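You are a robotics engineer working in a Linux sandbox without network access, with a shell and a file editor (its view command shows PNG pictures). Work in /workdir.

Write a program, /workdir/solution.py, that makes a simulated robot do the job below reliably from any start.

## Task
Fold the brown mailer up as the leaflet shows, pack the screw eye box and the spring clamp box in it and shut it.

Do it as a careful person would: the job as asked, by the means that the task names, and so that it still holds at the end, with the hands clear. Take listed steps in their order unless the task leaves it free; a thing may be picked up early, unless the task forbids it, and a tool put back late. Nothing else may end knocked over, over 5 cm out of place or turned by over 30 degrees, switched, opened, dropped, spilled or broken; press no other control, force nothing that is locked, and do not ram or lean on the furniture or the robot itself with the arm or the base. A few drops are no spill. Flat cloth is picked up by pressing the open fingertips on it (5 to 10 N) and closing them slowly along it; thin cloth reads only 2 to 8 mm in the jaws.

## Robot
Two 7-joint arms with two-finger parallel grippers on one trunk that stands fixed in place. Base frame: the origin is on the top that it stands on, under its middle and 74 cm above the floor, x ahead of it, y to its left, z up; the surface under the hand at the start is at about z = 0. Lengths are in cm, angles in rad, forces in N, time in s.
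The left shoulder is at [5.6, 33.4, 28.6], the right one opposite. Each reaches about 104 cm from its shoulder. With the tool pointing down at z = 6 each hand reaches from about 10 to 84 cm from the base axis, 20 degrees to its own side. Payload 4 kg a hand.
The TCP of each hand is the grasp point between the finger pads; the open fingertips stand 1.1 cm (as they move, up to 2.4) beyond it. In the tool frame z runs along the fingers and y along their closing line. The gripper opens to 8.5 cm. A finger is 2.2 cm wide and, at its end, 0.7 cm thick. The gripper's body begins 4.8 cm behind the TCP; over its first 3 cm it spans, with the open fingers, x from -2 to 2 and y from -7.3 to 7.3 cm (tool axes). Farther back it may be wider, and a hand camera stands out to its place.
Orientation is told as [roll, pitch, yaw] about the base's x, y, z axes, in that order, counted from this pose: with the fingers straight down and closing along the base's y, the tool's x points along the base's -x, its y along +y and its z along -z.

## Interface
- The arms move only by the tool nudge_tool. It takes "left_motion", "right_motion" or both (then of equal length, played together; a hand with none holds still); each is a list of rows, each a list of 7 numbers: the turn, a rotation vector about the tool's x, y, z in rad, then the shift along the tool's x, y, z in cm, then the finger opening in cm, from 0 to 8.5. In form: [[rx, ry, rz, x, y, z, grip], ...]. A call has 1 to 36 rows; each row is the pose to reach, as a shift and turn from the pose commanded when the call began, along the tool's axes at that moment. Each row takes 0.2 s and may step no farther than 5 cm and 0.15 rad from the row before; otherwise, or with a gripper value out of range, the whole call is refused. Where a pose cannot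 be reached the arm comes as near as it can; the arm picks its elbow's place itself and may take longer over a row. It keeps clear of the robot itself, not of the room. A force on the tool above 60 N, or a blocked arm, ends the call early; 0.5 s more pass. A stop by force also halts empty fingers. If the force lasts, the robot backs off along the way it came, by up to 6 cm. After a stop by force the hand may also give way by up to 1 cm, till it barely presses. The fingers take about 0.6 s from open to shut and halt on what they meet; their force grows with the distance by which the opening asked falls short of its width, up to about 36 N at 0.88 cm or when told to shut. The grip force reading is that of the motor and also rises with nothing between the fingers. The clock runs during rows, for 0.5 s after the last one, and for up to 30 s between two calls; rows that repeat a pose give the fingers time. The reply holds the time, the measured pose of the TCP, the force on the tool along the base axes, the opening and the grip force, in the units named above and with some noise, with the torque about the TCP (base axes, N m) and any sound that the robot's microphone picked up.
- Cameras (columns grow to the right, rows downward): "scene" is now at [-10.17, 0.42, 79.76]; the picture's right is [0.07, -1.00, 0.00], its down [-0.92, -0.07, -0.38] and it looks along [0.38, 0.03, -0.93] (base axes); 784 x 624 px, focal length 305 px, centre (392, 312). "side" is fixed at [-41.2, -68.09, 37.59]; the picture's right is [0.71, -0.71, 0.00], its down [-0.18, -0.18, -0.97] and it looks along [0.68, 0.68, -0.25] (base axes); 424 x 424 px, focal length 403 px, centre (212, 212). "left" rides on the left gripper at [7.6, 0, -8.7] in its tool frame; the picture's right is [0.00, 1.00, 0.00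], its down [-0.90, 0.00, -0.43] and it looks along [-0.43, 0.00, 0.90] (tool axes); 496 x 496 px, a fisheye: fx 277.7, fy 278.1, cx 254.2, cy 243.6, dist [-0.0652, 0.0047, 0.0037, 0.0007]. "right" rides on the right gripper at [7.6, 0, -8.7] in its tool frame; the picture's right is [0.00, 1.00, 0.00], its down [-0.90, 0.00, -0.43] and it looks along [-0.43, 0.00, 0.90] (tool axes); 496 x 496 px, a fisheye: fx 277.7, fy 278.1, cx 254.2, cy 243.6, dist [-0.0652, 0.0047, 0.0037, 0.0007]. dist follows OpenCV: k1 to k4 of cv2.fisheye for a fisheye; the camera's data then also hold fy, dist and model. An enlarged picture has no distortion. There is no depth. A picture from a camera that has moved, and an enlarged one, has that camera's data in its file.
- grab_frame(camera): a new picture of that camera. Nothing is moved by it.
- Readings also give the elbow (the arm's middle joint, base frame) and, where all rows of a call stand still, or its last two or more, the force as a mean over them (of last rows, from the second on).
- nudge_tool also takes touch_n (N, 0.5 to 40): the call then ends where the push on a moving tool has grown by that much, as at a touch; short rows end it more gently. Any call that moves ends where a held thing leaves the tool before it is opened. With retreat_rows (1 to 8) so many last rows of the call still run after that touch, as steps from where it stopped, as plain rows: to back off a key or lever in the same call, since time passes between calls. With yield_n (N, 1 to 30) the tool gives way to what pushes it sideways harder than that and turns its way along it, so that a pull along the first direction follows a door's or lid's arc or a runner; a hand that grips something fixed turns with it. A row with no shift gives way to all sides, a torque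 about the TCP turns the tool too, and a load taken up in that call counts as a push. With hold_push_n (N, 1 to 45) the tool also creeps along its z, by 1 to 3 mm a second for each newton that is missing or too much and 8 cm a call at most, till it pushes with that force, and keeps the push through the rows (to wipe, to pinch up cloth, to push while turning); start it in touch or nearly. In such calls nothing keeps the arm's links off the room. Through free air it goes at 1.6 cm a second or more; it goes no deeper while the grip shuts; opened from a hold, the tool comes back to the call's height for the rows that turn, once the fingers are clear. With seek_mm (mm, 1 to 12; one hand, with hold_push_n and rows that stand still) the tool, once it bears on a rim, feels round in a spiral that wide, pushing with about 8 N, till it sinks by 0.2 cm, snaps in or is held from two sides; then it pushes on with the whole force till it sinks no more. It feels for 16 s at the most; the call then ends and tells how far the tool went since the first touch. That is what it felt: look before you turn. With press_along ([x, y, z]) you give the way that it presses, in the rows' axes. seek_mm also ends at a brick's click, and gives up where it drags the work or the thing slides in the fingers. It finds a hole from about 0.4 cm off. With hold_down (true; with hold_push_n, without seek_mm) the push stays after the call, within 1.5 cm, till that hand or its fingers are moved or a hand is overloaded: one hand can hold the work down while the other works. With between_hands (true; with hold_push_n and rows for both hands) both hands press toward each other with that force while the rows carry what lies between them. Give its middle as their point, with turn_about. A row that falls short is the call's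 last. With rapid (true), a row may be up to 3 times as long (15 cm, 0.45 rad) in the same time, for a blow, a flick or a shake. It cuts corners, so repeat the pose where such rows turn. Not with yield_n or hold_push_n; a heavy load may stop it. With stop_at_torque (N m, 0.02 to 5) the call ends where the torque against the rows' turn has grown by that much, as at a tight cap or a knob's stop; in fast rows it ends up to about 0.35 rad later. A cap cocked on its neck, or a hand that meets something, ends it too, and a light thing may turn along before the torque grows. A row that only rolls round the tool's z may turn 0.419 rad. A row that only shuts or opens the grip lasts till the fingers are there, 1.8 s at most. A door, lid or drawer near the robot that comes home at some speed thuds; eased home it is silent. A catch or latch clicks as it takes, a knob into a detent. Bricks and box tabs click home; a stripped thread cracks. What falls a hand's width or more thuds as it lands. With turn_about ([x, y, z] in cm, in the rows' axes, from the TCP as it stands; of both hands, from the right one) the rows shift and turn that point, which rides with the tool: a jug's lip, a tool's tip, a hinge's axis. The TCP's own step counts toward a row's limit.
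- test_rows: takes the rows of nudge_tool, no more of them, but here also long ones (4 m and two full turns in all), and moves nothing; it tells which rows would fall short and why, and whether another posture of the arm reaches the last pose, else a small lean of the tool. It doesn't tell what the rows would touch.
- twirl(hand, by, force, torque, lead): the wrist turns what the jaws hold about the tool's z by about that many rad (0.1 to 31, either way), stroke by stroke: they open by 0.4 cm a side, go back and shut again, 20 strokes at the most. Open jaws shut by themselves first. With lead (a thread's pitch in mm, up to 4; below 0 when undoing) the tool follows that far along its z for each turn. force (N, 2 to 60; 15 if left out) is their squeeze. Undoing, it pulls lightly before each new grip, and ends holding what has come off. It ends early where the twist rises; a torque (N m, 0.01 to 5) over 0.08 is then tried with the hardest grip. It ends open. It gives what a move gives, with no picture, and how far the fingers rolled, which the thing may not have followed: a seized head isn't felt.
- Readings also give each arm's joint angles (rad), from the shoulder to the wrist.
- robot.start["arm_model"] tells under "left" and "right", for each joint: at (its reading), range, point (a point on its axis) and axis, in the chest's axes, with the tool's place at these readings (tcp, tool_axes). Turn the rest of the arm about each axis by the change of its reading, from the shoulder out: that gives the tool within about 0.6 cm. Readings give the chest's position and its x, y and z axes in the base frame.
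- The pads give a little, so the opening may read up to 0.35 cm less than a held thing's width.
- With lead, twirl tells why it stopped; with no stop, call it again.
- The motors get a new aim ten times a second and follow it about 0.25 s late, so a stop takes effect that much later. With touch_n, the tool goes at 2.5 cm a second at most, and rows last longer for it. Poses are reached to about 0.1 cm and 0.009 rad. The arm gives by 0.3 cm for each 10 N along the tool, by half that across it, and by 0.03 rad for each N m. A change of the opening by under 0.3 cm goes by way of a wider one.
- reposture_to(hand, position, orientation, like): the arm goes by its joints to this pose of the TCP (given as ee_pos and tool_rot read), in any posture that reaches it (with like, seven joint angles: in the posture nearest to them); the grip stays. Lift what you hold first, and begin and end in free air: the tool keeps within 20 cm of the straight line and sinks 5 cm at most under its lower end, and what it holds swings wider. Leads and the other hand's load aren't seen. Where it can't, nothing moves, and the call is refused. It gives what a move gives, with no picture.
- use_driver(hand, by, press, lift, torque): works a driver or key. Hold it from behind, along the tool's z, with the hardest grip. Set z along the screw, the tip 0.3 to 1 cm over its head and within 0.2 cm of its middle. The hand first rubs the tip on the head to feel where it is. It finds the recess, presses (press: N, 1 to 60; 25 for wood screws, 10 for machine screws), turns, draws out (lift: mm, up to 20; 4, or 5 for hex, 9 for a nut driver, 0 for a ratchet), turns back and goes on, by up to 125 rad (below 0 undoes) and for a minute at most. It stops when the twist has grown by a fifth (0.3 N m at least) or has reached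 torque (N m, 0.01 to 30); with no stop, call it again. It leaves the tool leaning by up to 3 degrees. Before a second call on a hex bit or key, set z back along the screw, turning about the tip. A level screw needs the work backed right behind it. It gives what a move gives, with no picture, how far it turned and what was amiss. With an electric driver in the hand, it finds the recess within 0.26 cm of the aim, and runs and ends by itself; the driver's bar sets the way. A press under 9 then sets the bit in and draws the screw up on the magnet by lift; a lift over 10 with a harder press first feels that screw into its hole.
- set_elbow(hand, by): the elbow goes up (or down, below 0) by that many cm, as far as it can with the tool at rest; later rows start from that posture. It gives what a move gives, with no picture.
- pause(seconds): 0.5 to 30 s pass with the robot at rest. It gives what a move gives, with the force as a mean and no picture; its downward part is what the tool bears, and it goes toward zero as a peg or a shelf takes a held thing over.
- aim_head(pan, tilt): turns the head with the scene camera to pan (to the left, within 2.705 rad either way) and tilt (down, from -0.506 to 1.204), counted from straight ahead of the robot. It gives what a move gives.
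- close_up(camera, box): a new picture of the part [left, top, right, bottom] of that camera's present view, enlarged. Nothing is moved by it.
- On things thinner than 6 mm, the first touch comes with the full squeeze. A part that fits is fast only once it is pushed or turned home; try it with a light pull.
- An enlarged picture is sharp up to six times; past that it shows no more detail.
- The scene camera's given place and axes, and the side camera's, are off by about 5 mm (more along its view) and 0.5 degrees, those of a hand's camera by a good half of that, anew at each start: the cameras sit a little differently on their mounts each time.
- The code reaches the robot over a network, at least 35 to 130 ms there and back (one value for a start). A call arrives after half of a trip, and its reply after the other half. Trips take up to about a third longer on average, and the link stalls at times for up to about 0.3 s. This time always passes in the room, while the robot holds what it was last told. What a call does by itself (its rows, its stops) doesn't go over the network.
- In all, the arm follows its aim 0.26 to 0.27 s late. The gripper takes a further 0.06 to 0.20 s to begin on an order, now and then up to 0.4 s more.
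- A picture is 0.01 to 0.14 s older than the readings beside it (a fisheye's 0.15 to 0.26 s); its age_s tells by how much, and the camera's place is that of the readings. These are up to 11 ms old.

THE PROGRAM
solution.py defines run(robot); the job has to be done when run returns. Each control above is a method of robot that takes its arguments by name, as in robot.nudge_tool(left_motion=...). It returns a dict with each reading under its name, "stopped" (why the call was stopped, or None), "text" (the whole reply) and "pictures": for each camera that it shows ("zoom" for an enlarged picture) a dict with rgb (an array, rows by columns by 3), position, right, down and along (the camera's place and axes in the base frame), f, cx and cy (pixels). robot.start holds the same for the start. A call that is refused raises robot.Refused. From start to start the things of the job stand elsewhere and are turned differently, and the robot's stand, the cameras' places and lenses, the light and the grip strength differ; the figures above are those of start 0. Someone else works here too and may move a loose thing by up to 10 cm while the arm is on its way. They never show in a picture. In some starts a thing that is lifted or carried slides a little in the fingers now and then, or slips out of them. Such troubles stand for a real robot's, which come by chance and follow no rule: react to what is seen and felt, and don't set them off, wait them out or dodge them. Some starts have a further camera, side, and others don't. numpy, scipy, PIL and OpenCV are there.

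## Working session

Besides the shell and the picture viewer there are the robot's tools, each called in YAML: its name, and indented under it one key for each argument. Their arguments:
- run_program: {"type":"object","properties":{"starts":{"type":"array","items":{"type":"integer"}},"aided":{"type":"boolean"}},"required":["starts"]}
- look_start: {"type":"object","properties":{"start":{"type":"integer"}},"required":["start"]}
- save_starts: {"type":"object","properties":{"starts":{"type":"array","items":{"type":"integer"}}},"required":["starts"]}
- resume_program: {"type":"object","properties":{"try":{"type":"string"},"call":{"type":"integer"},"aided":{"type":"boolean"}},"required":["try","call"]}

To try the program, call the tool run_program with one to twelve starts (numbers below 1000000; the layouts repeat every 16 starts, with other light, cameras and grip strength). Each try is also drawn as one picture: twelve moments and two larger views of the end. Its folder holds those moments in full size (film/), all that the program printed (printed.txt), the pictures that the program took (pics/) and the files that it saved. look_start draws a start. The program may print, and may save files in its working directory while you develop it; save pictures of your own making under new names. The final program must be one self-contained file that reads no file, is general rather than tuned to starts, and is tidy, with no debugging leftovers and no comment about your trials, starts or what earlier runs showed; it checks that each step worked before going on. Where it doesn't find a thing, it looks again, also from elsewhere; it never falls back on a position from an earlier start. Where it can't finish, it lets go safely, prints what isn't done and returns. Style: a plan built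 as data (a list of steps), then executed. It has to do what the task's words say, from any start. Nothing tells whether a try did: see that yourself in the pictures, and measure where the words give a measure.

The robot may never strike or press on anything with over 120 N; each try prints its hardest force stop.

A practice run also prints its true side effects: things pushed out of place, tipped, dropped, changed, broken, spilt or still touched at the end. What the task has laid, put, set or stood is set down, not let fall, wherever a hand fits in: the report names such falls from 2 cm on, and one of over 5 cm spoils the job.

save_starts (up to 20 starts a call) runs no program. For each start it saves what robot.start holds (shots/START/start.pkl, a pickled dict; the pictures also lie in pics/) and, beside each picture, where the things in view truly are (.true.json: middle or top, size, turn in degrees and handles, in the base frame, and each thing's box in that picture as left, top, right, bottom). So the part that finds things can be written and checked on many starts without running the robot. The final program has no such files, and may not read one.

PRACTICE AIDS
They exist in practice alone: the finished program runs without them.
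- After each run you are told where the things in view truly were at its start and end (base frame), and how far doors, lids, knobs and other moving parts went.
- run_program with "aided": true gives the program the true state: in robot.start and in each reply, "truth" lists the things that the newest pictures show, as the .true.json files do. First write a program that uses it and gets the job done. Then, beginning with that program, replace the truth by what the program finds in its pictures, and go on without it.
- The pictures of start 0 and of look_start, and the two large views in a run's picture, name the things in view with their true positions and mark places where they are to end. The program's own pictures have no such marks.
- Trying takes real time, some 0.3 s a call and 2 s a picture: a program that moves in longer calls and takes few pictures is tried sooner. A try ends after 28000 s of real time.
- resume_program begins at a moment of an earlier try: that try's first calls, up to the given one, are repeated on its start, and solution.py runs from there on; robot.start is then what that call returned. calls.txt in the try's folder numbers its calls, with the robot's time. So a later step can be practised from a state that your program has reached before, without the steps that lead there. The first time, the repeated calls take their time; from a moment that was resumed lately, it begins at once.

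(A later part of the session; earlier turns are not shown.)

run_program:
  starts: [500020,500021,500022,500023,500024,500025,500026,500027]

```text
start 500020: the program ran to its end; ended at 1203 s after 731 calls; force stops 0; side effects: none; picture: runs/086_start500020/film.png
truly, at the start (base frame, cm): brown mailer middle [10.4, 14.2, 0.2], turned -93.0 degrees; screw eye box middle [21.9, 37.4, 1.0], turned -122.0 degrees; brown mailer inside top [10.8, 14.2, 0.3], turned -93.0 degrees; spring clamp box middle [24.9, -23.0, 0.9], turned -160.0 degrees; leaflet middle [45.1, -1.4, 13.3], turned -100.0 degrees; brown mailer tuck flap middle [34.1, 12.9, 0.2], turned to -0.0 degrees (shut 90.0, open 0.0); brown mailer right lid wing middle [26.0, 3.1, 0.2], turned to 0.0 degrees (shut 90.0, open 0.0); brown mailer lid middle [26.5, 13.3, 0.2], turned to -0.0 degrees (shut 90.0, open 0.0); brown mailer right back ear middle [17.8, 2.4, 0.2], turned to 0.0 degrees (shut 90.0, open 0.0); brown mailer back wall middle [18.5, 13.7, 0.2], turned to -0.0 degrees (shut 90.0, open 0.0); brown mailer left lid wing middle [27.2, 23.5, 0.2], turned to 0.0 degrees (shut 90.0, open 0.0); brown mailer right outer wall middle [9.7, 2.1, 0.2], turned to -0.0 degrees (shut 90.0, open 0.0); brown mailer right wall top middle [9.5, -1.0, 0.2], turned to 0.0 degrees (shut 90.0, open 0.0); brown mailer left back ear middle [19.0, 25.1, 0.2], turned to 0.0 degrees (shut 90.0, open 0.0); brown mailer right inner wall middle [9.4, -4.0, 0.2], turned to 0.0 degrees (shut 90.0, open 0.0)
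truly, at the end (base frame, cm): brown mailer middle [15.8, 2.7, 0.2], turned 106.0 degrees; screw eye box middle [16.8, -0.5, 1.3], turned -167.0 degrees; brown mailer inside top [15.4, 2.6, 0.3], turned 106.0 degrees; spring clamp box middle [14.8, 5.8, 1.2], turned 14.0 degrees; brown mailer right wall top middle [13.3, 11.4, 5.7], turned to 84.2 degrees (shut 90.0, open 0.0); brown mailer left wall top middle [18.3, -6.0, 5.7], turned to 80.8 degrees (shut 90.0, open 0.0); brown mailer right lid wing middle [13.5, 10.6, 3.5], turned to 88.8 degrees (shut 90.0, open 0.0); brown mailer right inner wall middle [13.4, 11.0, 3.0], turned to 95.0 degrees (shut 90.0, open 0.0); brown mailer right back ear middle [10.4, 10.5, 2.7], turned to 89.5 degrees (shut 90.0, open 0.0); brown mailer right outer wall middle [13.2, 11.7, 2.9], turned to 89.5 degrees (shut 90.0, open 0.0); brown mailer lid middle [15.7, 2.7, 5.5], turned to 90.6 degrees (shut 90.0, open 0.0); brown mailer right front ear middle [16.5, 12.3, 3.0], turned to 89.8 degrees (shut 90.0, open 0.0); brown mailer left front ear middle [21.5, -5.0, 3.0], turned to 89.7 degrees (shut 90.0, open 0.0); brown mailer left lid wing middle [18.0, -5.2, 3.5], turned to 88.8 degrees (shut 90.0, open 0.0); brown mailer left outer wall middle [18.4, -6.3, 2.9], turned to 89.6 degrees (shut 90.0, open 0.0); brown mailer left inner wall middle [18.2, -5.6, 3.1], turned to 98.4 degrees (shut 90.0, open 0.0)
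truly, parts that move: brown mailer tuck flap turns from 90 (shut) to 0 (open) degrees: -0 at the start, -4.6 to 111.5 on the way, 88.5 at the end; brown mailer right lid wing turns from 90 (shut) to 0 (open) degrees: 0 at the start, 0 to 90.5 on the way, 88.8 at the end; brown mailer lid turns from 90 (shut) to 0 (open) degrees: -0 at the start, -4.2 to 90.7 on the way, 90.6 at the end; brown mailer right back ear turns from 90 (shut) to 0 (open) degrees: 0 at the start, -70.1 to 157.5 on the way, 89.5 at the end; brown mailer back wall turns from 90 (shut) to 0 (open) degrees: -0 at the start, -0 to 160 on the way, 91 at the end; brown mailer left lid wing turns from 90 (shut) to 0 (open) degrees: 0 at the start, -0.2 to 89.4 on the way, 88.8 at the end; brown mailer right outer wall turns from 90 (shut) to 0 (open) degrees: -0 at the start, -0.1 to 90.4 on the way, 89.5 at the end; brown mailer right wall top turns from 90 (shut) to 0 (open) degrees: 0 at the start, -0.2 to 89.2 on the way, 84.2 at the end
A setback: a hand found nothing to press on.
A setback: the lid does not go all the way down.
A setback: an arm stopped short (out of reach).
A setback: an arm stopped short (out of reach).
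A setback: an arm stopped short (out of reach).
A setback: an arm stopped short (out of reach).
A setback: an arm stopped short (out of reach).
Stopped, as an arm stopped short (out of reach).
Not done: tuck in the flap and shut the lid.

start 500021: the program ran to its end; ended at 713 s after 418 calls; force stops 0; side effects: none; picture: runs/086_start500021/film.png
truly, at the start (base frame, cm): brown mailer middle [29.5, 42.6, 0.2], turned 101.0 degrees; screw eye box middle [56.9, 56.9, 1.0], turned 150.0 degrees; brown mailer inside top [29.1, 42.6, 0.3], turned 101.0 degrees; spring clamp box middle [20.2, 17.1, 0.9], turned 122.0 degrees; brown mailer right front ear middle [35.1, 55.3, 0.2], turned to -0.0 degrees (shut 90.0, open 0.0); brown mailer front wall middle [37.5, 44.2, 0.2], turned to 0.0 degrees (shut 90.0, open 0.0); brown mailer right wall top middle [26.5, 57.5, 0.2], turned to 0.0 degrees (shut 90.0, open 0.0); brown mailer right outer wall middle [27.1, 54.5, 0.2], turned to -0.0 degrees (shut 90.0, open 0.0); brown mailer right inner wall middle [25.9, 60.5, 0.2], turned to 0.0 degrees (shut 90.0, open 0.0); leaflet middle [58.9, 12.9, 13.3], turned -136.0 degrees; brown mailer right back ear middle [19.4, 52.2, 0.2], turned to 0.0 degrees (shut 90.0, open 0.0); brown mailer left front ear middle [39.6, 33.1, 0.2], turned to -0.0 degrees (shut 90.0, open 0.0); brown mailer left inner wall middle [33.0, 24.8, 0.2], turned to 0.0 degrees (shut 90.0, open 0.0); brown mailer back wall middle [21.5, 41.0, 0.2], turned to -0.0 degrees (shut 90.0, open 0.0); brown mailer left wall top middle [32.4, 27.7, 0.2], turned to 0.0 degrees (shut 90.0, open 0.0); brown mailer left outer wall middle [31.8, 30.8, 0.2], turned to -0.0 degrees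 (shut 90.0, open 0.0)
truly, at the end (base frame, cm): brown mailer middle [31.3, 28.5, 0.2], turned 86.0 degrees; screw eye box middle [30.5, 25.4, 1.3], turned 176.0 degrees; brown mailer inside top [30.9, 28.5, 0.3], turned 86.0 degrees; spring clamp box middle [31.2, 31.7, 1.2], turned -6.0 degrees; brown mailer left wall top middle [30.7, 19.5, 5.7], turned to 84.0 degrees (shut 90.0, open 0.0); brown mailer left lid wing middle [30.7, 20.3, 3.4], turned to 88.8 degrees (shut 90.0, open 0.0); brown mailer left inner wall middle [30.7, 19.9, 3.0], turned to 95.3 degrees (shut 90.0, open 0.0); brown mailer left outer wall middle [30.7, 19.2, 2.9], turned to 89.5 degrees (shut 90.0, open 0.0); brown mailer left back ear middle [27.7, 19.7, 2.7], turned to 89.5 degrees (shut 90.0, open 0.0); brown mailer lid middle [31.3, 28.5, 5.4], turned to 91.1 degrees (shut 90.0, open 0.0); brown mailer left front ear middle [33.8, 19.3, 2.8], turned to 89.5 degrees (shut 90.0, open 0.0); brown mailer right wall top middle [32.0, 37.5, 5.7], turned to 83.6 degrees (shut 90.0, open 0.0); brown mailer right front ear middle [35.1, 37.3, 2.8], turned to 89.5 degrees (shut 90.0, open 0.0); brown mailer back wall middle [26.0, 28.9, 2.9], turned to 91.4 degrees (shut 90.0, open 0.0); brown mailer right lid wing middle [31.9, 36.7, 3.4], turned to 88.8 degrees (shut 90.0, open 0.0); brown mailer right outer wall middle [32.0, 37.8, 2.9], turned to 89.5 degrees (shut 90.0, open 0.0)
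truly, parts that move: brown mailer right front ear turns from 90 (shut) to 0 (open) degrees: -0 at the start, -28.9 to 158.8 on the way, 89.5 at the end; brown mailer front wall turns from 90 (shut) to 0 (open) degrees: 0 at the start, 0 to 149.4 on the way, 88.7 at the end; brown mailer right wall top turns from 90 (shut) to 0 (open) degrees: 0 at the start, 0 to 88.2 on the way, 83.6 at the end; brown mailer right outer wall turns from 90 (shut) to 0 (open) degrees: -0 at the start, -0 to 90.4 on the way, 89.5 at the end; brown mailer right inner wall turns from 90 (shut) to 0 (open) degrees: 0 at the start, 0 to 99.1 on the way, 95.6 at the end; brown mailer right back ear turns from 90 (shut) to 0 (open) degrees: 0 at the start, -67.4 to 157.5 on the way, 89.5 at the end; brown mailer left front ear turns from 90 (shut) to 0 (open) degrees: -0 at the start, -28.9 to 158.7 on the way, 89.5 at the end; brown mailer left inner wall turns from 90 (shut) to 0 (open) degrees: 0 at the start, 0 to 104.4 on the way, 95.3 at the end
The mailer is packed and shut.

start 500022: the program ran to its end; ended at 660 s after 390 calls; force stops 0; side effects: none; picture: runs/086_start500022/film.png
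truly, at the start (base frame, cm): brown mailer middle [18.6, -8.3, 0.2], turned 125.0 degrees; screw eye box middle [22.0, -36.3, 1.0], turned 154.0 degrees; brown mailer inside top [18.3, -8.5, 0.3], turned 125.0 degrees; spring clamp box middle [15.4, 28.3, 0.9], turned -100.0 degrees; brown mailer left inner wall middle [29.1, -23.2, 0.2], turned to 0.0 degrees (shut 90.0, open 0.0); brown mailer left front ear middle [31.7, -13.0, 0.2], turned to -0.0 degrees (shut 90.0, open 0.0); brown mailer left wall top middle [27.4, -20.7, 0.2], turned to 0.0 degrees (shut 90.0, open 0.0); brown mailer front wall middle [25.3, -3.6, 0.2], turned to 0.0 degrees (shut 90.0, open 0.0); brown mailer left outer wall middle [25.6, -18.2, 0.2], turned to -0.0 degrees (shut 90.0, open 0.0)
truly, at the end (base frame, cm): brown mailer middle [24.5, -4.4, 0.2], turned 81.0 degrees; screw eye box middle [23.7, -8.1, 1.3], turned 168.0 degrees; brown mailer inside top [24.1, -4.3, 0.3], turned 81.0 degrees; spring clamp box middle [24.8, -1.5, 1.2], turned 172.0 degrees; brown mailer right wall top middle [26.0, 4.5, 5.7], turned to 80.9 degrees (shut 90.0, open 0.0); brown mailer left wall top middle [23.1, -13.3, 5.7], turned to 81.7 degrees (shut 90.0, open 0.0); brown mailer right lid wing middle [25.8, 3.8, 3.4], turned to 88.9 degrees (shut 90.0, open 0.0); brown mailer right outer wall middle [26.1, 4.9, 2.9], turned to 89.6 degrees (shut 90.0, open 0.0); brown mailer right back ear middle [23.1, 5.0, 2.7], turned to 89.5 degrees (shut 90.0, open 0.0); brown mailer right inner wall middle [25.9, 4.2, 3.1], turned to 98.3 degrees (shut 90.0, open 0.0); brown mailer right front ear middle [29.1, 4.0, 2.8], turned to 89.5 degrees (shut 90.0, open 0.0); brown mailer left front ear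 middle [26.1, -13.8, 2.8], turned to 89.5 degrees (shut 90.0, open 0.0); brown mailer lid middle [24.5, -4.4, 5.4], turned to 91.1 degrees (shut 90.0, open 0.0); brown mailer left lid wing middle [23.2, -12.5, 3.4], turned to 88.8 degrees (shut 90.0, open 0.0); brown mailer left inner wall middle [23.1, -12.9, 3.1], turned to 97.5 degrees (shut 90.0, open 0.0); brown mailer left outer wall middle [23.0, -13.6, 2.9], turned to 89.5 degrees (shut 90.0, open 0.0)
truly, parts that move: brown mailer left inner wall turns from 90 (shut) to 0 (open) degrees: 0 at the start, 0 to 102.2 on the way, 97.5 at the end; brown mailer left front ear turns from 90 (shut) to 0 (open) degrees: -0 at the start, -36 to 156.7 on the way, 89.5 at the end; brown mailer left wall top turns from 90 (shut) to 0 (open) degrees: 0 at the start, 0 to 87.2 on the way, 81.7 at the end; brown mailer front wall turns from 90 (shut) to 0 (open) degrees: 0 at the start, 0 to 151.4 on the way, 88.7 at the end; brown mailer left outer wall turns from 90 (shut) to 0 (open) degrees: -0 at the start, -0 to 90.4 on the way, 89.5 at the end; brown mailer right front ear turns from 90 (shut) to 0 (open) degrees: -0 at the start, -36 to 162 on the way, 89.5 at the end; brown mailer left back ear turns from 90 (shut) to 0 (open) degrees: 0 at the start, -68.7 to 153.5 on the way, 89.5 at the end; brown mailer back wall turns from 90 (shut) to 0 (open) degrees: -0 at the start, -0 to 159.5 on the way, 91.4 at the end
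The mailer is packed and shut.

start 500023: the program ran to its end; ended at 589 s after 337 calls; force stops 0; side effects: none; picture: runs/086_start500023/film.png
truly, at the start (base frame, cm): brown mailer middle [26.3, -26.3, 0.2], turned 122.0 degrees; screw eye box middle [22.0, -56.4, 1.0], turned -105.0 degrees; brown mailer inside top [25.9, -26.5, 0.3], turned 122.0 degrees; spring clamp box middle [8.3, 10.7, 0.9], turned -157.0 degrees; brown mailer right front ear middle [27.1, -12.4, 0.2], turned to -0.0 degrees (shut 90.0, open 0.0); brown mailer front wall middle [33.2, -22.0, 0.2], turned to 0.0 degrees (shut 90.0, open 0.0); brown mailer right outer wall middle [19.9, -16.0, 0.2], turned to -0.0 degrees (shut 90.0, open 0.0); brown mailer right wall top middle [18.3, -13.4, 0.2], turned to 0.0 degrees (shut 90.0, open 0.0); brown mailer right inner wall middle [16.7, -10.8, 0.2], turned to 0.0 degrees (shut 90.0, open 0.0); brown mailer left front ear middle [39.1, -31.7, 0.2], turned to -0.0 degrees (shut 90.0, open 0.0); brown mailer left lid wing middle [17.8, -43.5, 0.2], turned to 0.0 degrees (shut 90.0, open 0.0); brown mailer right back ear middle [13.5, -20.9, 0.2], turned to 0.0 degrees (shut 90.0, open 0.0); brown mailer back wall middle [19.3, -30.6, 0.2], turned to -0.0 degrees (shut 90.0, open 0.0); brown mailer left outer wall middle [32.6, -36.6, 0.2], turned to -0.0 degrees (shut 90.0, open 0.0); brown mailer left back ear middle [25.4, -40.2, 0.2], turned to 0.0 degrees (shut 90.0, open 0.0); brown mailer tuck flap middle [6.1, -38.8, 0.2], turned to -0.0 degrees (shut 90.0, open 0.0)
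truly, at the end (base frame, cm): brown mailer middle [30.2, 7.6, 0.2], turned 99.0 degrees; screw eye box middle [30.4, 3.9, 1.3], turned 5.0 degrees; brown mailer inside top [29.8, 7.6, 0.3], turned 99.0 degrees; spring clamp box middle [29.3, 10.4, 1.2], turned -171.0 degrees; brown mailer left wall top middle [31.6, -1.3, 5.7], turned to 81.8 degrees (shut 90.0, open 0.0); brown mailer left lid wing middle [31.4, -0.5, 3.4], turned to 88.8 degrees (shut 90.0, open 0.0); brown mailer left inner wall middle [31.5, -0.9, 3.1], turned to 97.4 degrees (shut 90.0, open 0.0); brown mailer left outer wall middle [31.6, -1.6, 2.9], turned to 89.5 degrees (shut 90.0, open 0.0); brown mailer left back ear middle [28.6, -1.7, 2.7], turned to 89.5 degrees (shut 90.0, open 0.0); brown mailer left front ear middle [34.7, -0.8, 2.8], turned to 89.5 degrees (shut 90.0, open 0.0); brown mailer lid middle [30.2, 7.6, 5.4], turned to 91.1 degrees (shut 90.0, open 0.0); brown mailer right wall top middle [28.9, 16.5, 5.7], turned to 82.8 degrees (shut 90.0, open 0.0); brown mailer back wall middle [25.0, 6.8, 2.9], turned to 91.4 degrees (shut 90.0, open 0.0); brown mailer front wall middle [35.6, 8.4, 2.9], turned to 88.5 degrees (shut 90.0, open 0.0); brown mailer tuck flap middle [35.3, 8.4, 2.8], turned to 88.4 degrees (shut 90.0, open 0.0); brown mailer right front ear middle [31.9, 17.0, 2.8], turned to 89.5 degrees (shut 90.0, open 0.0)
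truly, parts that move: brown mailer right front ear turns from 90 (shut) to 0 (open) degrees: -0 at the start, -34.6 to 158.8 on the way, 89.5 at the end; brown mailer front wall turns from 90 (shut) to 0 (open) degrees: 0 at the start, 0 to 151 on the way, 88.5 at the end; brown mailer right outer wall turns from 90 (shut) to 0 (open) degrees: -0 at the start, -0 to 90.5 on the way, 89.5 at the end; brown mailer right wall top turns from 90 (shut) to 0 (open) degrees: 0 at the start, -0.2 to 92.6 on the way, 82.8 at the end; brown mailer right inner wall turns from 90 (shut) to 0 (open) degrees: 0 at the start, 0 to 110.1 on the way, 96.4 at the end; brown mailer left front ear turns from 90 (shut) to 0 (open) degrees: -0 at the start, -34.6 to 157.4 on the way, 89.5 at the end; brown mailer left lid wing turns from 90 (shut) to 0 (open) degrees: 0 at the start, 0 to 90.3 on the way, 88.8 at the end; brown mailer right back ear turns from 90 (shut) to 0 (open) degrees: 0 at the start, -65.9 to 158 on the way, 89.5 at the end
The mailer is packed and shut.

start 500024: the program ran to its end; ended at 656 s after 391 calls; force stops 0; side effects: none; picture: runs/086_start500024/film.png
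truly, at the start (base frame, cm): brown mailer middle [16.8, -8.2, 0.2], turned -142.0 degrees; screw eye box middle [19.5, -45.4, 1.0], turned 116.0 degrees; brown mailer inside top [17.1, -8.5, 0.3], turned -142.0 degrees; spring clamp box middle [14.5, 21.2, 0.9], turned 42.0 degrees; brown mailer left lid wing middle [34.9, -14.7, 0.2], turned to 0.0 degrees (shut 90.0, open 0.0); brown mailer left back ear middle [30.7, -7.5, 0.2], turned to 0.0 degrees (shut 90.0, open 0.0); brown mailer left inner wall middle [31.2, 3.0, 0.2], turned to 0.0 degrees (shut 90.0, open 0.0); brown mailer left wall top middle [28.8, 1.2, 0.2], turned to 0.0 degrees (shut 90.0, open 0.0); brown mailer left outer wall middle [26.4, -0.7, 0.2], turned to -0.0 degrees (shut 90.0, open 0.0); brown mailer tuck flap middle [31.5, -26.9, 0.2], turned to -0.0 degrees (shut 90.0, open 0.0); brown mailer lid middle [26.8, -20.9, 0.2], turned to -0.0 degrees (shut 90.0, open 0.0); brown mailer back wall middle [21.9, -14.6, 0.2], turned to -0.0 degrees (shut 90.0, open 0.0)
truly, at the end (base frame, cm): brown mailer middle [24.6, -4.4, 0.2], turned 82.0 degrees; screw eye box middle [24.2, -8.3, 1.3], turned 172.0 degrees; brown mailer inside top [24.2, -4.4, 0.3], turned 82.0 degrees; spring clamp box middle [24.1, -1.3, 1.2], turned 172.0 degrees; brown mailer right wall top middle [25.7, 4.5, 5.7], turned to 83.2 degrees (shut 90.0, open 0.0); brown mailer left wall top middle [23.4, -13.4, 5.7], turned to 82.4 degrees (shut 90.0, open 0.0); brown mailer right lid wing middle [25.6, 3.7, 3.4], turned to 88.8 degrees (shut 90.0, open 0.0); brown mailer right outer wall middle [25.8, 4.8, 2.9], turned to 89.5 degrees (shut 90.0, open 0.0); brown mailer right back ear middle [22.8, 4.9,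 2.7], turned to 89.5 degrees (shut 90.0, open 0.0); brown mailer right inner wall middle [25.7, 4.1, 3.0], turned to 96.0 degrees (shut 90.0, open 0.0); brown mailer left front ear middle [26.4, -13.8, 2.8], turned to 89.5 degrees (shut 90.0, open 0.0); brown mailer right front ear middle [28.8, 4.1, 2.8], turned to 89.5 degrees (shut 90.0, open 0.0); brown mailer left lid wing middle [23.4, -12.6, 3.4], turned to 88.8 degrees (shut 90.0, open 0.0); brown mailer lid middle [24.5, -4.4, 5.4], turned to 91.1 degrees (shut 90.0, open 0.0); brown mailer left inner wall middle [23.4, -13.0, 3.0], turned to 96.8 degrees (shut 90.0, open 0.0); brown mailer left outer wall middle [23.3, -13.7, 2.9], turned to 89.5 degrees (shut 90.0, open 0.0)
truly, parts that move: brown mailer left lid wing turns from 90 (shut) to 0 (open) degrees: 0 at the start, 0 to 90.4 on the way, 88.8 at the end; brown mailer left back ear turns from 90 (shut) to 0 (open) degrees: 0 at the start, -69.3 to 152.4 on the way, 89.5 at the end; brown mailer left inner wall turns from 90 (shut) to 0 (open) degrees: 0 at the start, 0 to 102.5 on the way, 96.8 at the end; brown mailer left wall top turns from 90 (shut) to 0 (open) degrees: 0 at the start, 0 to 92.1 on the way, 82.4 at the end; brown mailer left outer wall turns from 90 (shut) to 0 (open) degrees: -0 at the start, -0 to 90.4 on the way, 89.5 at the end; brown mailer tuck flap turns from 90 (shut) to 0 (open) degrees: -0 at the start, -1.6 to 109.3 on the way, 88.4 at the end; brown mailer lid turns from 90 (shut) to 0 (open) degrees: -0 at the start, -3.6 to 91.1 on the way, 91.1 at the end; brown mailer back wall turns from 90 (shut) to 0 (open) degrees: -0 at the start, -0 to 159.7 on the way, 91.4 at the end
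The mailer is packed and shut.

start 500025: the program ran to its end; ended at 723 s after 412 calls; force stops 0; side effects: none; picture: runs/086_start500025/film.png
truly, at the start (base frame, cm): brown mailer middle [16.8, -9.3, 0.2], turned 104.0 degrees; screw eye box middle [25.4, -35.2, 1.0], turned 150.0 degrees; brown mailer inside top [16.4, -9.4, 0.3], turned 104.0 degrees; spring clamp box middle [13.0, 23.8, 0.9], turned 67.0 degrees; brown mailer front wall middle [24.7, -7.3, 0.2], turned to 0.0 degrees (shut 90.0, open 0.0); brown mailer right front ear middle [21.8, 3.7, 0.2], turned to -0.0 degrees (shut 90.0, open 0.0)
truly, at the end (base frame, cm): brown mailer middle [26.1, 4.8, 0.2], turned 99.0 degrees; screw eye box middle [26.4, 1.4, 1.3], turned -176.0 degrees; brown mailer inside top [25.7, 4.7, 0.3], turned 99.0 degrees; spring clamp box middle [25.2, 7.9, 1.2], turned -171.0 degrees; brown mailer left wall top middle [27.5, -4.1, 5.7], turned to 81.8 degrees (shut 90.0, open 0.0); brown mailer left lid wing middle [27.4, -3.3, 3.4], turned to 88.8 degrees (shut 90.0, open 0.0); brown mailer left inner wall middle [27.5, -3.7, 3.1], turned to 97.4 degrees (shut 90.0, open 0.0); brown mailer left outer wall middle [27.6, -4.4, 2.9], turned to 89.5 degrees (shut 90.0, open 0.0); brown mailer left back ear middle [24.6, -4.6, 2.7], turned to 89.5 degrees (shut 90.0, open 0.0); brown mailer left front ear middle [30.6, -3.6, 2.8], turned to 89.5 degrees (shut 90.0, open 0.0); brown mailer lid middle [26.0, 4.8, 5.4], turned to 91.1 degrees (shut 90.0, open 0.0); brown mailer right wall top middle [24.6, 13.7, 5.7], turned to 81.6 degrees (shut 90.0, open 0.0); brown mailer right front ear middle [27.7, 14.2, 2.8], turned to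 89.5 degrees (shut 90.0, open 0.0); brown mailer back wall middle [20.8, 3.9, 2.9], turned to 91.4 degrees (shut 90.0, open 0.0); brown mailer front wall middle [31.5, 5.7, 2.9], turned to 88.2 degrees (shut 90.0, open 0.0); brown mailer tuck flap middle [31.1, 5.6, 2.8], turned to 88.4 degrees (shut 90.0, open 0.0)
truly, parts that move: brown mailer front wall turns from 90 (shut) to 0 (open) degrees: 0 at the start, 0 to 149.3 on the way, 88.2 at the end; brown mailer right front ear turns from 90 (shut) to 0 (open) degrees: -0 at the start, -28.9 to 161.3 on the way, 89.5 at the end; brown mailer left inner wall turns from 90 (shut) to 0 (open) degrees: 0 at the start, 0 to 110.2 on the way, 97.4 at the end; brown mailer left wall top turns from 90 (shut) to 0 (open) degrees: 0 at the start, -0.1 to 92.1 on the way, 81.8 at the end; brown mailer left front ear turns from 90 (shut) to 0 (open) degrees: -0 at the start, -28.9 to 162.8 on the way, 89.5 at the end; brown mailer left outer wall turns from 90 (shut) to 0 (open) degrees: -0 at the start, -0 to 90.5 on the way, 89.5 at the end; brown mailer left back ear turns from 90 (shut) to 0 (open) degrees: 0 at the start, -63.6 to 153.5 on the way, 89.5 at the end; brown mailer left lid wing turns from 90 (shut) to 0 (open) degrees: 0 at the start, -1 to 89.1 on the way, 88.8 at the end
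The mailer is packed and shut.

start 500026: the program ran to its end; ended at 776 s after 440 calls; force stops 0; side effects: none; picture: runs/086_start500026/film.png
truly, at the start (base frame, cm): brown mailer middle [33.5, 41.2, 0.2], turned 99.0 degrees; screw eye box middle [55.4, 52.7, 1.0], turned -155.0 degrees; brown mailer inside top [33.1, 41.1, 0.3], turned 99.0 degrees; spring clamp box middle [20.1, 15.7, 0.9], turned -155.0 degrees; leaflet middle [52.5, 10.1, 13.3], turned -143.0 degrees; brown mailer right front ear middle [39.6, 53.7, 0.2], turned to -0.0 degrees (shut 90.0, open 0.0); brown mailer right outer wall middle [31.5, 53.1, 0.2], turned to -0.0 degrees (shut 90.0, open 0.0); brown mailer front wall middle [41.5, 42.5, 0.2], turned to 0.0 degrees (shut 90.0, open 0.0); brown mailer right wall top middle [31.0, 56.2, 0.2], turned to 0.0 degrees (shut 90.0, open 0.0); brown mailer right inner wall middle [30.5, 59.2, 0.2], turned to 0.0 degrees (shut 90.0, open 0.0); brown mailer left inner wall middle [36.5, 23.2, 0.2], turned to 0.0 degrees (shut 90.0, open 0.0); brown mailer left wall top middle [36.0, 26.2, 0.2], turned to 0.0 degrees (shut 90.0, open 0.0); brown mailer right back ear middle [23.8, 51.1, 0.2], turned to 0.0 degrees (shut 90.0, open 0.0); brown mailer back wall middle [25.5, 39.9, 0.2], turned to -0.0 degrees (shut 90.0, open 0.0); brown mailer left front ear middle [43.3, 31.3, 0.2], turned to -0.0 degrees (shut 90.0, open 0.0); brown mailer left outer wall middle [35.5, 29.3, 0.2], turned to -0.0 degrees (shut 90.0, open 0.0)
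truly, at the end (base frame, cm): brown mailer middle [31.0, 29.4, 0.2], turned 82.0 degrees; screw eye box middle [30.0, 25.7, 1.3], turned -9.0 degrees; brown mailer inside top [30.6, 29.4, 0.3], turned 82.0 degrees; spring clamp box middle [30.9, 32.3, 1.2], turned 171.0 degrees; brown mailer left wall top middle [29.8, 20.4, 5.7], turned to 81.4 degrees (shut 90.0, open 0.0); brown mailer right wall top middle [32.2, 38.3, 5.7], turned to 84.4 degrees (shut 90.0, open 0.0); brown mailer left lid wing middle [29.9, 21.2, 3.4], turned to 88.8 degrees (shut 90.0, open 0.0); brown mailer left front ear middle [32.9, 20.0, 2.8], turned to 89.5 degrees (shut 90.0, open 0.0); brown mailer left outer wall middle [29.8, 20.1, 2.9], turned to 89.5 degrees (shut 90.0, open 0.0); brown mailer left inner wall middle [29.9, 20.8, 3.1], turned to 97.8 degrees (shut 90.0, open 0.0); brown mailer right front ear middle [35.3, 37.9, 2.8], turned to 89.5 degrees (shut 90.0, open 0.0); brown mailer left back ear middle [26.9, 20.9, 2.7], turned to 89.5 degrees (shut 90.0, open 0.0); brown mailer lid middle [31.0, 29.4, 5.4], turned to 91.1 degrees (shut 90.0, open 0.0); brown mailer right lid wing middle [32.1, 37.6, 3.4], turned to 88.8 degrees (shut 90.0, open 0.0); leaflet middle [52.5, 10.1, 13.3], turned -143.0 degrees; brown mailer right inner wall middle [32.2, 37.9, 3.0], turned to 94.9 degrees (shut 90.0, open 0.0)
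truly, parts that move: brown mailer right front ear turns from 90 (shut) to 0 (open) degrees: -0 at the start, -33.5 to 157.8 on the way, 89.5 at the end; brown mailer right outer wall turns from 90 (shut) to 0 (open) degrees: -0 at the start, -0 to 90.4 on the way, 89.5 at the end; brown mailer front wall turns from 90 (shut) to 0 (open) degrees: 0 at the start, 0 to 150.7 on the way, 89 at the end; brown mailer right wall top turns from 90 (shut) to 0 (open) degrees: 0 at the start, 0 to 88.4 on the way, 84.4 at the end; brown mailer right inner wall turns from 90 (shut) to 0 (open) degrees: 0 at the start, 0 to 104.3 on the way, 94.9 at the end; brown mailer left inner wall turns from 90 (shut) to 0 (open) degrees: 0 at the start, 0 to 101.9 on the way, 97.8 at the end; brown mailer left wall top turns from 90 (shut) to 0 (open) degrees: 0 at the start, -0.2 to 88.2 on the way, 81.4 at the end; brown mailer right back ear turns from 90 (shut) to 0 (open) degrees: 0 at the start, -68.4 to 158.9 on the way, 89.5 at the end
The mailer is packed and shut.

start 500027: the program ran to its end; ended at 650 s after 386 calls; force stops 0; side effects: none; picture: runs/086_start500027/film.png
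truly, at the start (base frame, cm): brown mailer middle [20.4, 2.3, 0.2], turned 159.0 degrees; screw eye box middle [22.1, -36.5, 1.0], turned 140.0 degrees; brown mailer inside top [20.3, 2.0, 0.3], turned 159.0 degrees; spring clamp box middle [16.8, 24.1, 0.9], turned 125.0 degrees; brown mailer left front ear middle [33.9, 5.8, 0.2], turned to -0.0 degrees (shut 90.0, open 0.0); brown mailer front wall middle [23.3, 9.9, 0.2], turned to 0.0 degrees (shut 90.0, open 0.0); brown mailer left wall top middle [34.6, -3.0, 0.2], turned to -0.0 degrees (shut 90.0, open 0.0); brown mailer left inner wall middle [37.5, -4.1, 0.2], turned to -0.0 degrees (shut 90.0, open 0.0); brown mailer left outer wall middle [31.7, -1.9, 0.2], turned to -0.0 degrees (shut 90.0, open 0.0); brown mailer left lid wing middle [24.2, -16.4, 0.2], turned to 0.0 degrees (shut 90.0, open 0.0); brown mailer left back ear middle [28.2, -9.2, 0.2], turned to 0.0 degrees (shut 90.0, open 0.0); brown mailer right front ear middle [12.6, 13.9, 0.2], turned to -0.0 degrees (shut 90.0, open 0.0)
truly, at the end (base frame, cm): brown mailer middle [26.5, -3.6, 0.2], turned 85.0 degrees; screw eye box middle [26.0, -6.9, 1.3], turned 177.0 degrees; brown mailer inside top [26.1, -3.5, 0.3], turned 85.0 degrees; spring clamp box middle [26.5, -0.4, 1.2], turned 175.0 degrees; brown mailer right wall top middle [27.2, 5.4, 5.7], turned to 82.9 degrees (shut 90.0, open 0.0); brown mailer left wall top middle [25.8, -12.5, 5.7], turned to 81.1 degrees (shut 90.0, open 0.0); brown mailer right lid wing middle [27.1, 4.7, 3.4], turned to 88.8 degrees (shut 90.0, open 0.0); brown mailer right outer wall middle [27.3, 5.8, 2.9], turned to 89.5 degrees (shut 90.0, open 0.0); brown mailer right back ear middle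 [24.3, 5.7, 2.7], turned to 89.5 degrees (shut 90.0, open 0.0); brown mailer right inner wall middle [27.2, 5.1, 3.0], turned to 96.3 degrees (shut 90.0, open 0.0); brown mailer right front ear middle [30.3, 5.2, 2.8], turned to 89.5 degrees (shut 90.0, open 0.0); brown mailer left front ear middle [28.9, -12.8, 2.8], turned to 89.5 degrees (shut 90.0, open 0.0); brown mailer lid middle [26.5, -3.6, 5.4], turned to 91.1 degrees (shut 90.0, open 0.0); brown mailer left lid wing middle [25.8, -11.8, 3.4], turned to 88.8 degrees (shut 90.0, open 0.0); brown mailer left inner wall middle [25.8, -12.2, 3.1], turned to 98.1 degrees (shut 90.0, open 0.0); brown mailer left outer wall middle [25.8, -12.9, 2.9], turned to 89.6 degrees (shut 90.0, open 0.0)
truly, parts that move: brown mailer left front ear turns from 90 (shut) to 0 (open) degrees: -0 at the start, -27.4 to 162.6 on the way, 89.5 at the end; brown mailer front wall turns from 90 (shut) to 0 (open) degrees: 0 at the start, 0 to 148.5 on the way, 89 at the end; brown mailer left wall top turns from 90 (shut) to 0 (open) degrees: -0 at the start, -0 to 89.4 on the way, 81.1 at the end; brown mailer left inner wall turns from 90 (shut) to 0 (open) degrees: -0 at the start, -0 to 102 on the way, 98.1 at the end; brown mailer left outer wall turns from 90 (shut) to 0 (open) degrees: -0 at the start, -0 to 90.4 on the way, 89.6 at the end; brown mailer left lid wing turns from 90 (shut) to 0 (open) degrees: 0 at the start, 0 to 89.9 on the way, 88.8 at the end; brown mailer left back ear turns from 90 (shut) to 0 (open) degrees: 0 at the start, -68 to 155 on the way, 89.5 at the end; brown mailer right front ear turns from 90 (shut) to 0 (open) degrees: -0 at the start, -27.4 to 156.4 on the way, 89.5 at the end
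The mailer is packed and shut.
```

View /workdir/runs/086_start500020/film.png

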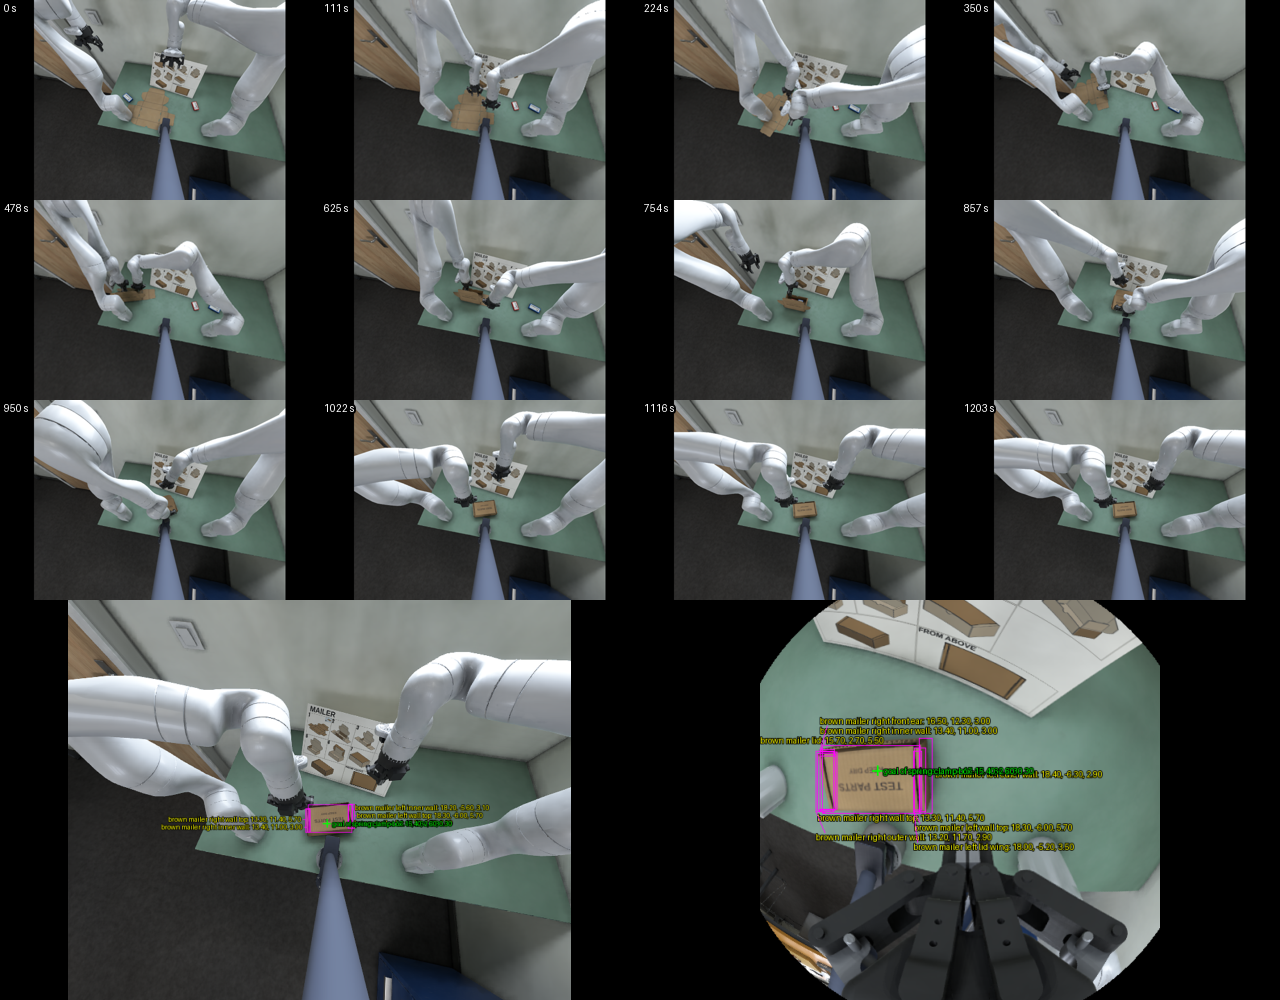

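```bash
cd /workdir && sed -n 455,640p runs/086_start500020/calls.txt | awk '{printf "%s:%s ", $1, substr($4,1,1)}'; ls runs/086_start500020/pics | grep scene.png | tail -22 | tr '\n' ' '
```

```text
455:n 456:s 457:n 458:s 459:n 460:n 461:g 462:g 463:g 464:n 465:n 466:n 467:n 468:p 469:n 470:n 471:n 472:n 473:n 474:n 475:n 476:n 477:n 478:n 479:n 480:r 481:r 482:n 483:r 484:n 485:s 486:n 487:r 488:r 489:n 490:r 491:n 492:g 493:g 494:g 495:n 496:n 497:n 498:n 499:s 500:n 501:n 502:n 503:p 504:n 505:g 506:g 507:g 508:n 509:n 510:g 511:g 512:g 513:n 514:n 515:n 516:n 517:n 518:n 519:n 520:n 521:n 522:n 523:n 524:s 525:n 526:n 527:n 528:n 529:g 530:g 531:g 532:n 533:n 534:g 535:g 536:g 537:n 538:n 539:n 540:n 541:n 542:n 543:n 544:n 545:n 546:n 547:n 548:n 549:n 550:n 551:n 552:n 553:n 554:p 555:n 556:n 557:n 558:n 559:g 560:g 561:g 562:n 563:n 564:n 565:n 566:r 567:r 568:n 569:n 570:g 571:g 572:g 573:n 574:n 575:n 576:n 577:n 578:n 579:n 580:n 581:s 582:n 583:n 584:s 585:n 586:r 587:n 588:n 589:g 590:g 591:g 592:n 593:n 594:g 595:g 596:g 597:n 598:n 599:n 600:n 601:n 602:n 603:n 604:n 605:n 606:n 607:n 608:s 609:n 610:s 611:n 612:s 613:n 614:n 615:g 616:g 617:g 618:n 619:s 620:n 621:r 622:n 623:g 624:g 625:g 626:n 627:n 628:n 629:n 630:n 631:n 632:n 633:n 634:n 635:n 636:n 637:n 638:s 639:n 640:n 454_scene.png 466_scene.png 475_scene.png 486_scene.png 498_scene.png 530_scene.png 543_scene.png 548_scene.png 567_scene.png 572_scene.png 597_scene.png 609_scene.png 628_scene.png 633_scene.png 654_scene.png 662_scene.png 683_scene.png 690_scene.png 714_scene.png 719_scene.png 741_scene.png 748_scene.png 
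```

```bash
cd /workdir && python3 - <<'E'
from PIL import Image
d='runs/086_start500020/pics/'
W=Image.new('RGB',(1600,1200))
for j,n in enumerate((548,567,572,597)):
    W.paste(Image.open(f'{d}{n}_scene.png').convert('RGB').crop((300,220,500,420)).resize((400,400)),(400*j,0))
    W.paste(Image.open(f'{d}{n+1}_left.png').convert('RGB').resize((400,400)),(400*j,400))
    W.paste(Image.open(f'{d}{n+2}_right.png').convert('RGB').resize((400,400)),(400*j,800))
W.save('/tmp/a.png')
E
```

```text
(no output)
```

View /tmp/a.png

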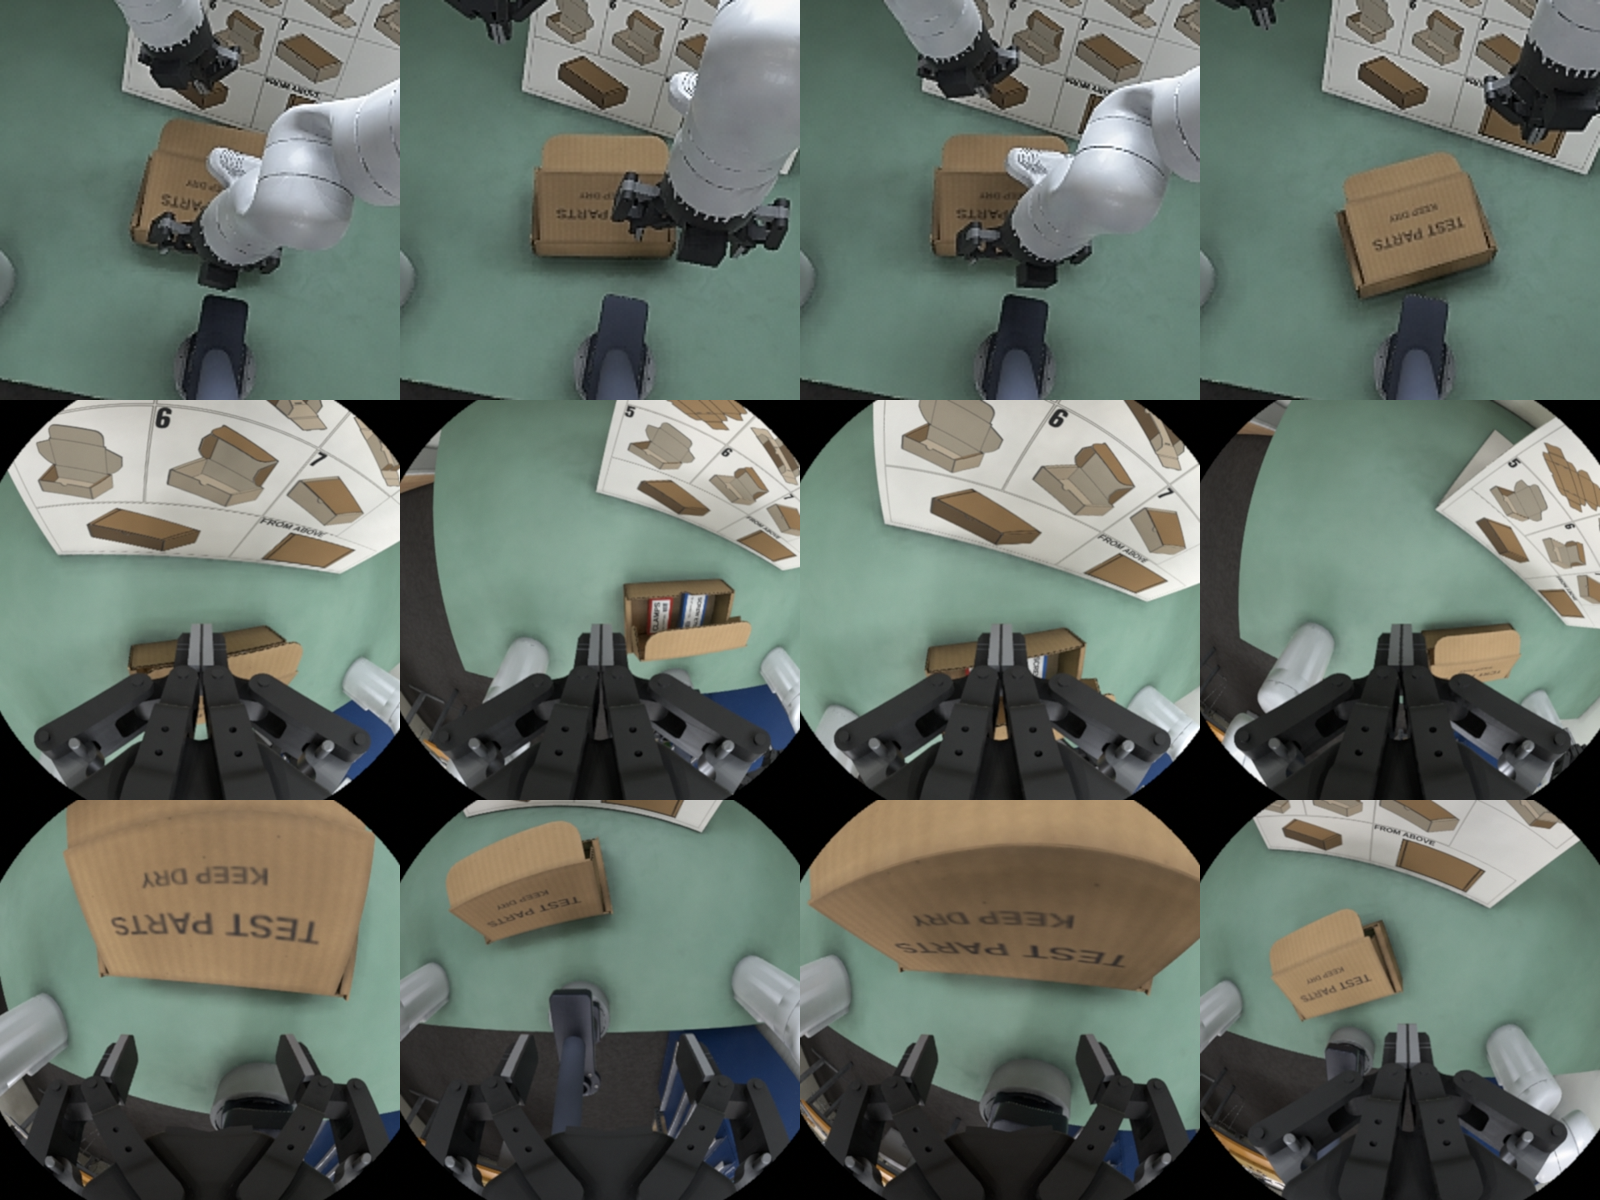

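```bash
cd /workdir && md5sum solution.py && wc -l solution.py src/*.py && cat mk && ls
```

```text
fb3cc191740c9b215cd463b44b745125  solution.py
  1880 solution.py
   188 src/a_base.py
   309 src/b_vision.py
    99 src/c_arm.py
   414 src/d_stages.py
   287 src/e_planner.py
   228 src/f_motion.py
   355 src/g_job.py
  3760 total
#!/bin/bash
# ./mk final | ./mk [LAST_RANK] [MAX_TROUBLES] [stateN.pkl to resume from]
if [ "$1" = final ]; then cat src/*.py > solution.py; else (cat src/*.py | sed 's/^        if hits < max(18/        self.quality = hits, len(miss), bare\n&/; s/except Exception as trouble/except (Trouble, robot.Refused) as trouble/'; echo "LAST_RANK=${1:-10}; MAX_TROUBLES=${2:-1}; STATE='$([ -n "$3" ] && base64 -w0 $3)'"; cat dev.py $X) > solution.py; fi
python3 -m py_compile solution.py; date +%T
__pycache__
close050.py
dev.py
dr
dr2
dry.py
dry2.py
e1.py
ed.py
fin.py
geo.py
gg.py
js.py
last
lf.py
lg
lib.py
ln
looks.py
mem.py
mk
off.py
old
pics
qq.py
rect0.py
rp.py
runs
shots
sm
solution.py
src
st.py
start0
t1.py
t2.py
t3.py
t4.py
t5.py
t6.py
tops.py
v
vv
vw.py
x1.py
x2.py
x3.py
x4.py
y1.py
y2.py
y3.py
y4.py
y5.py
```

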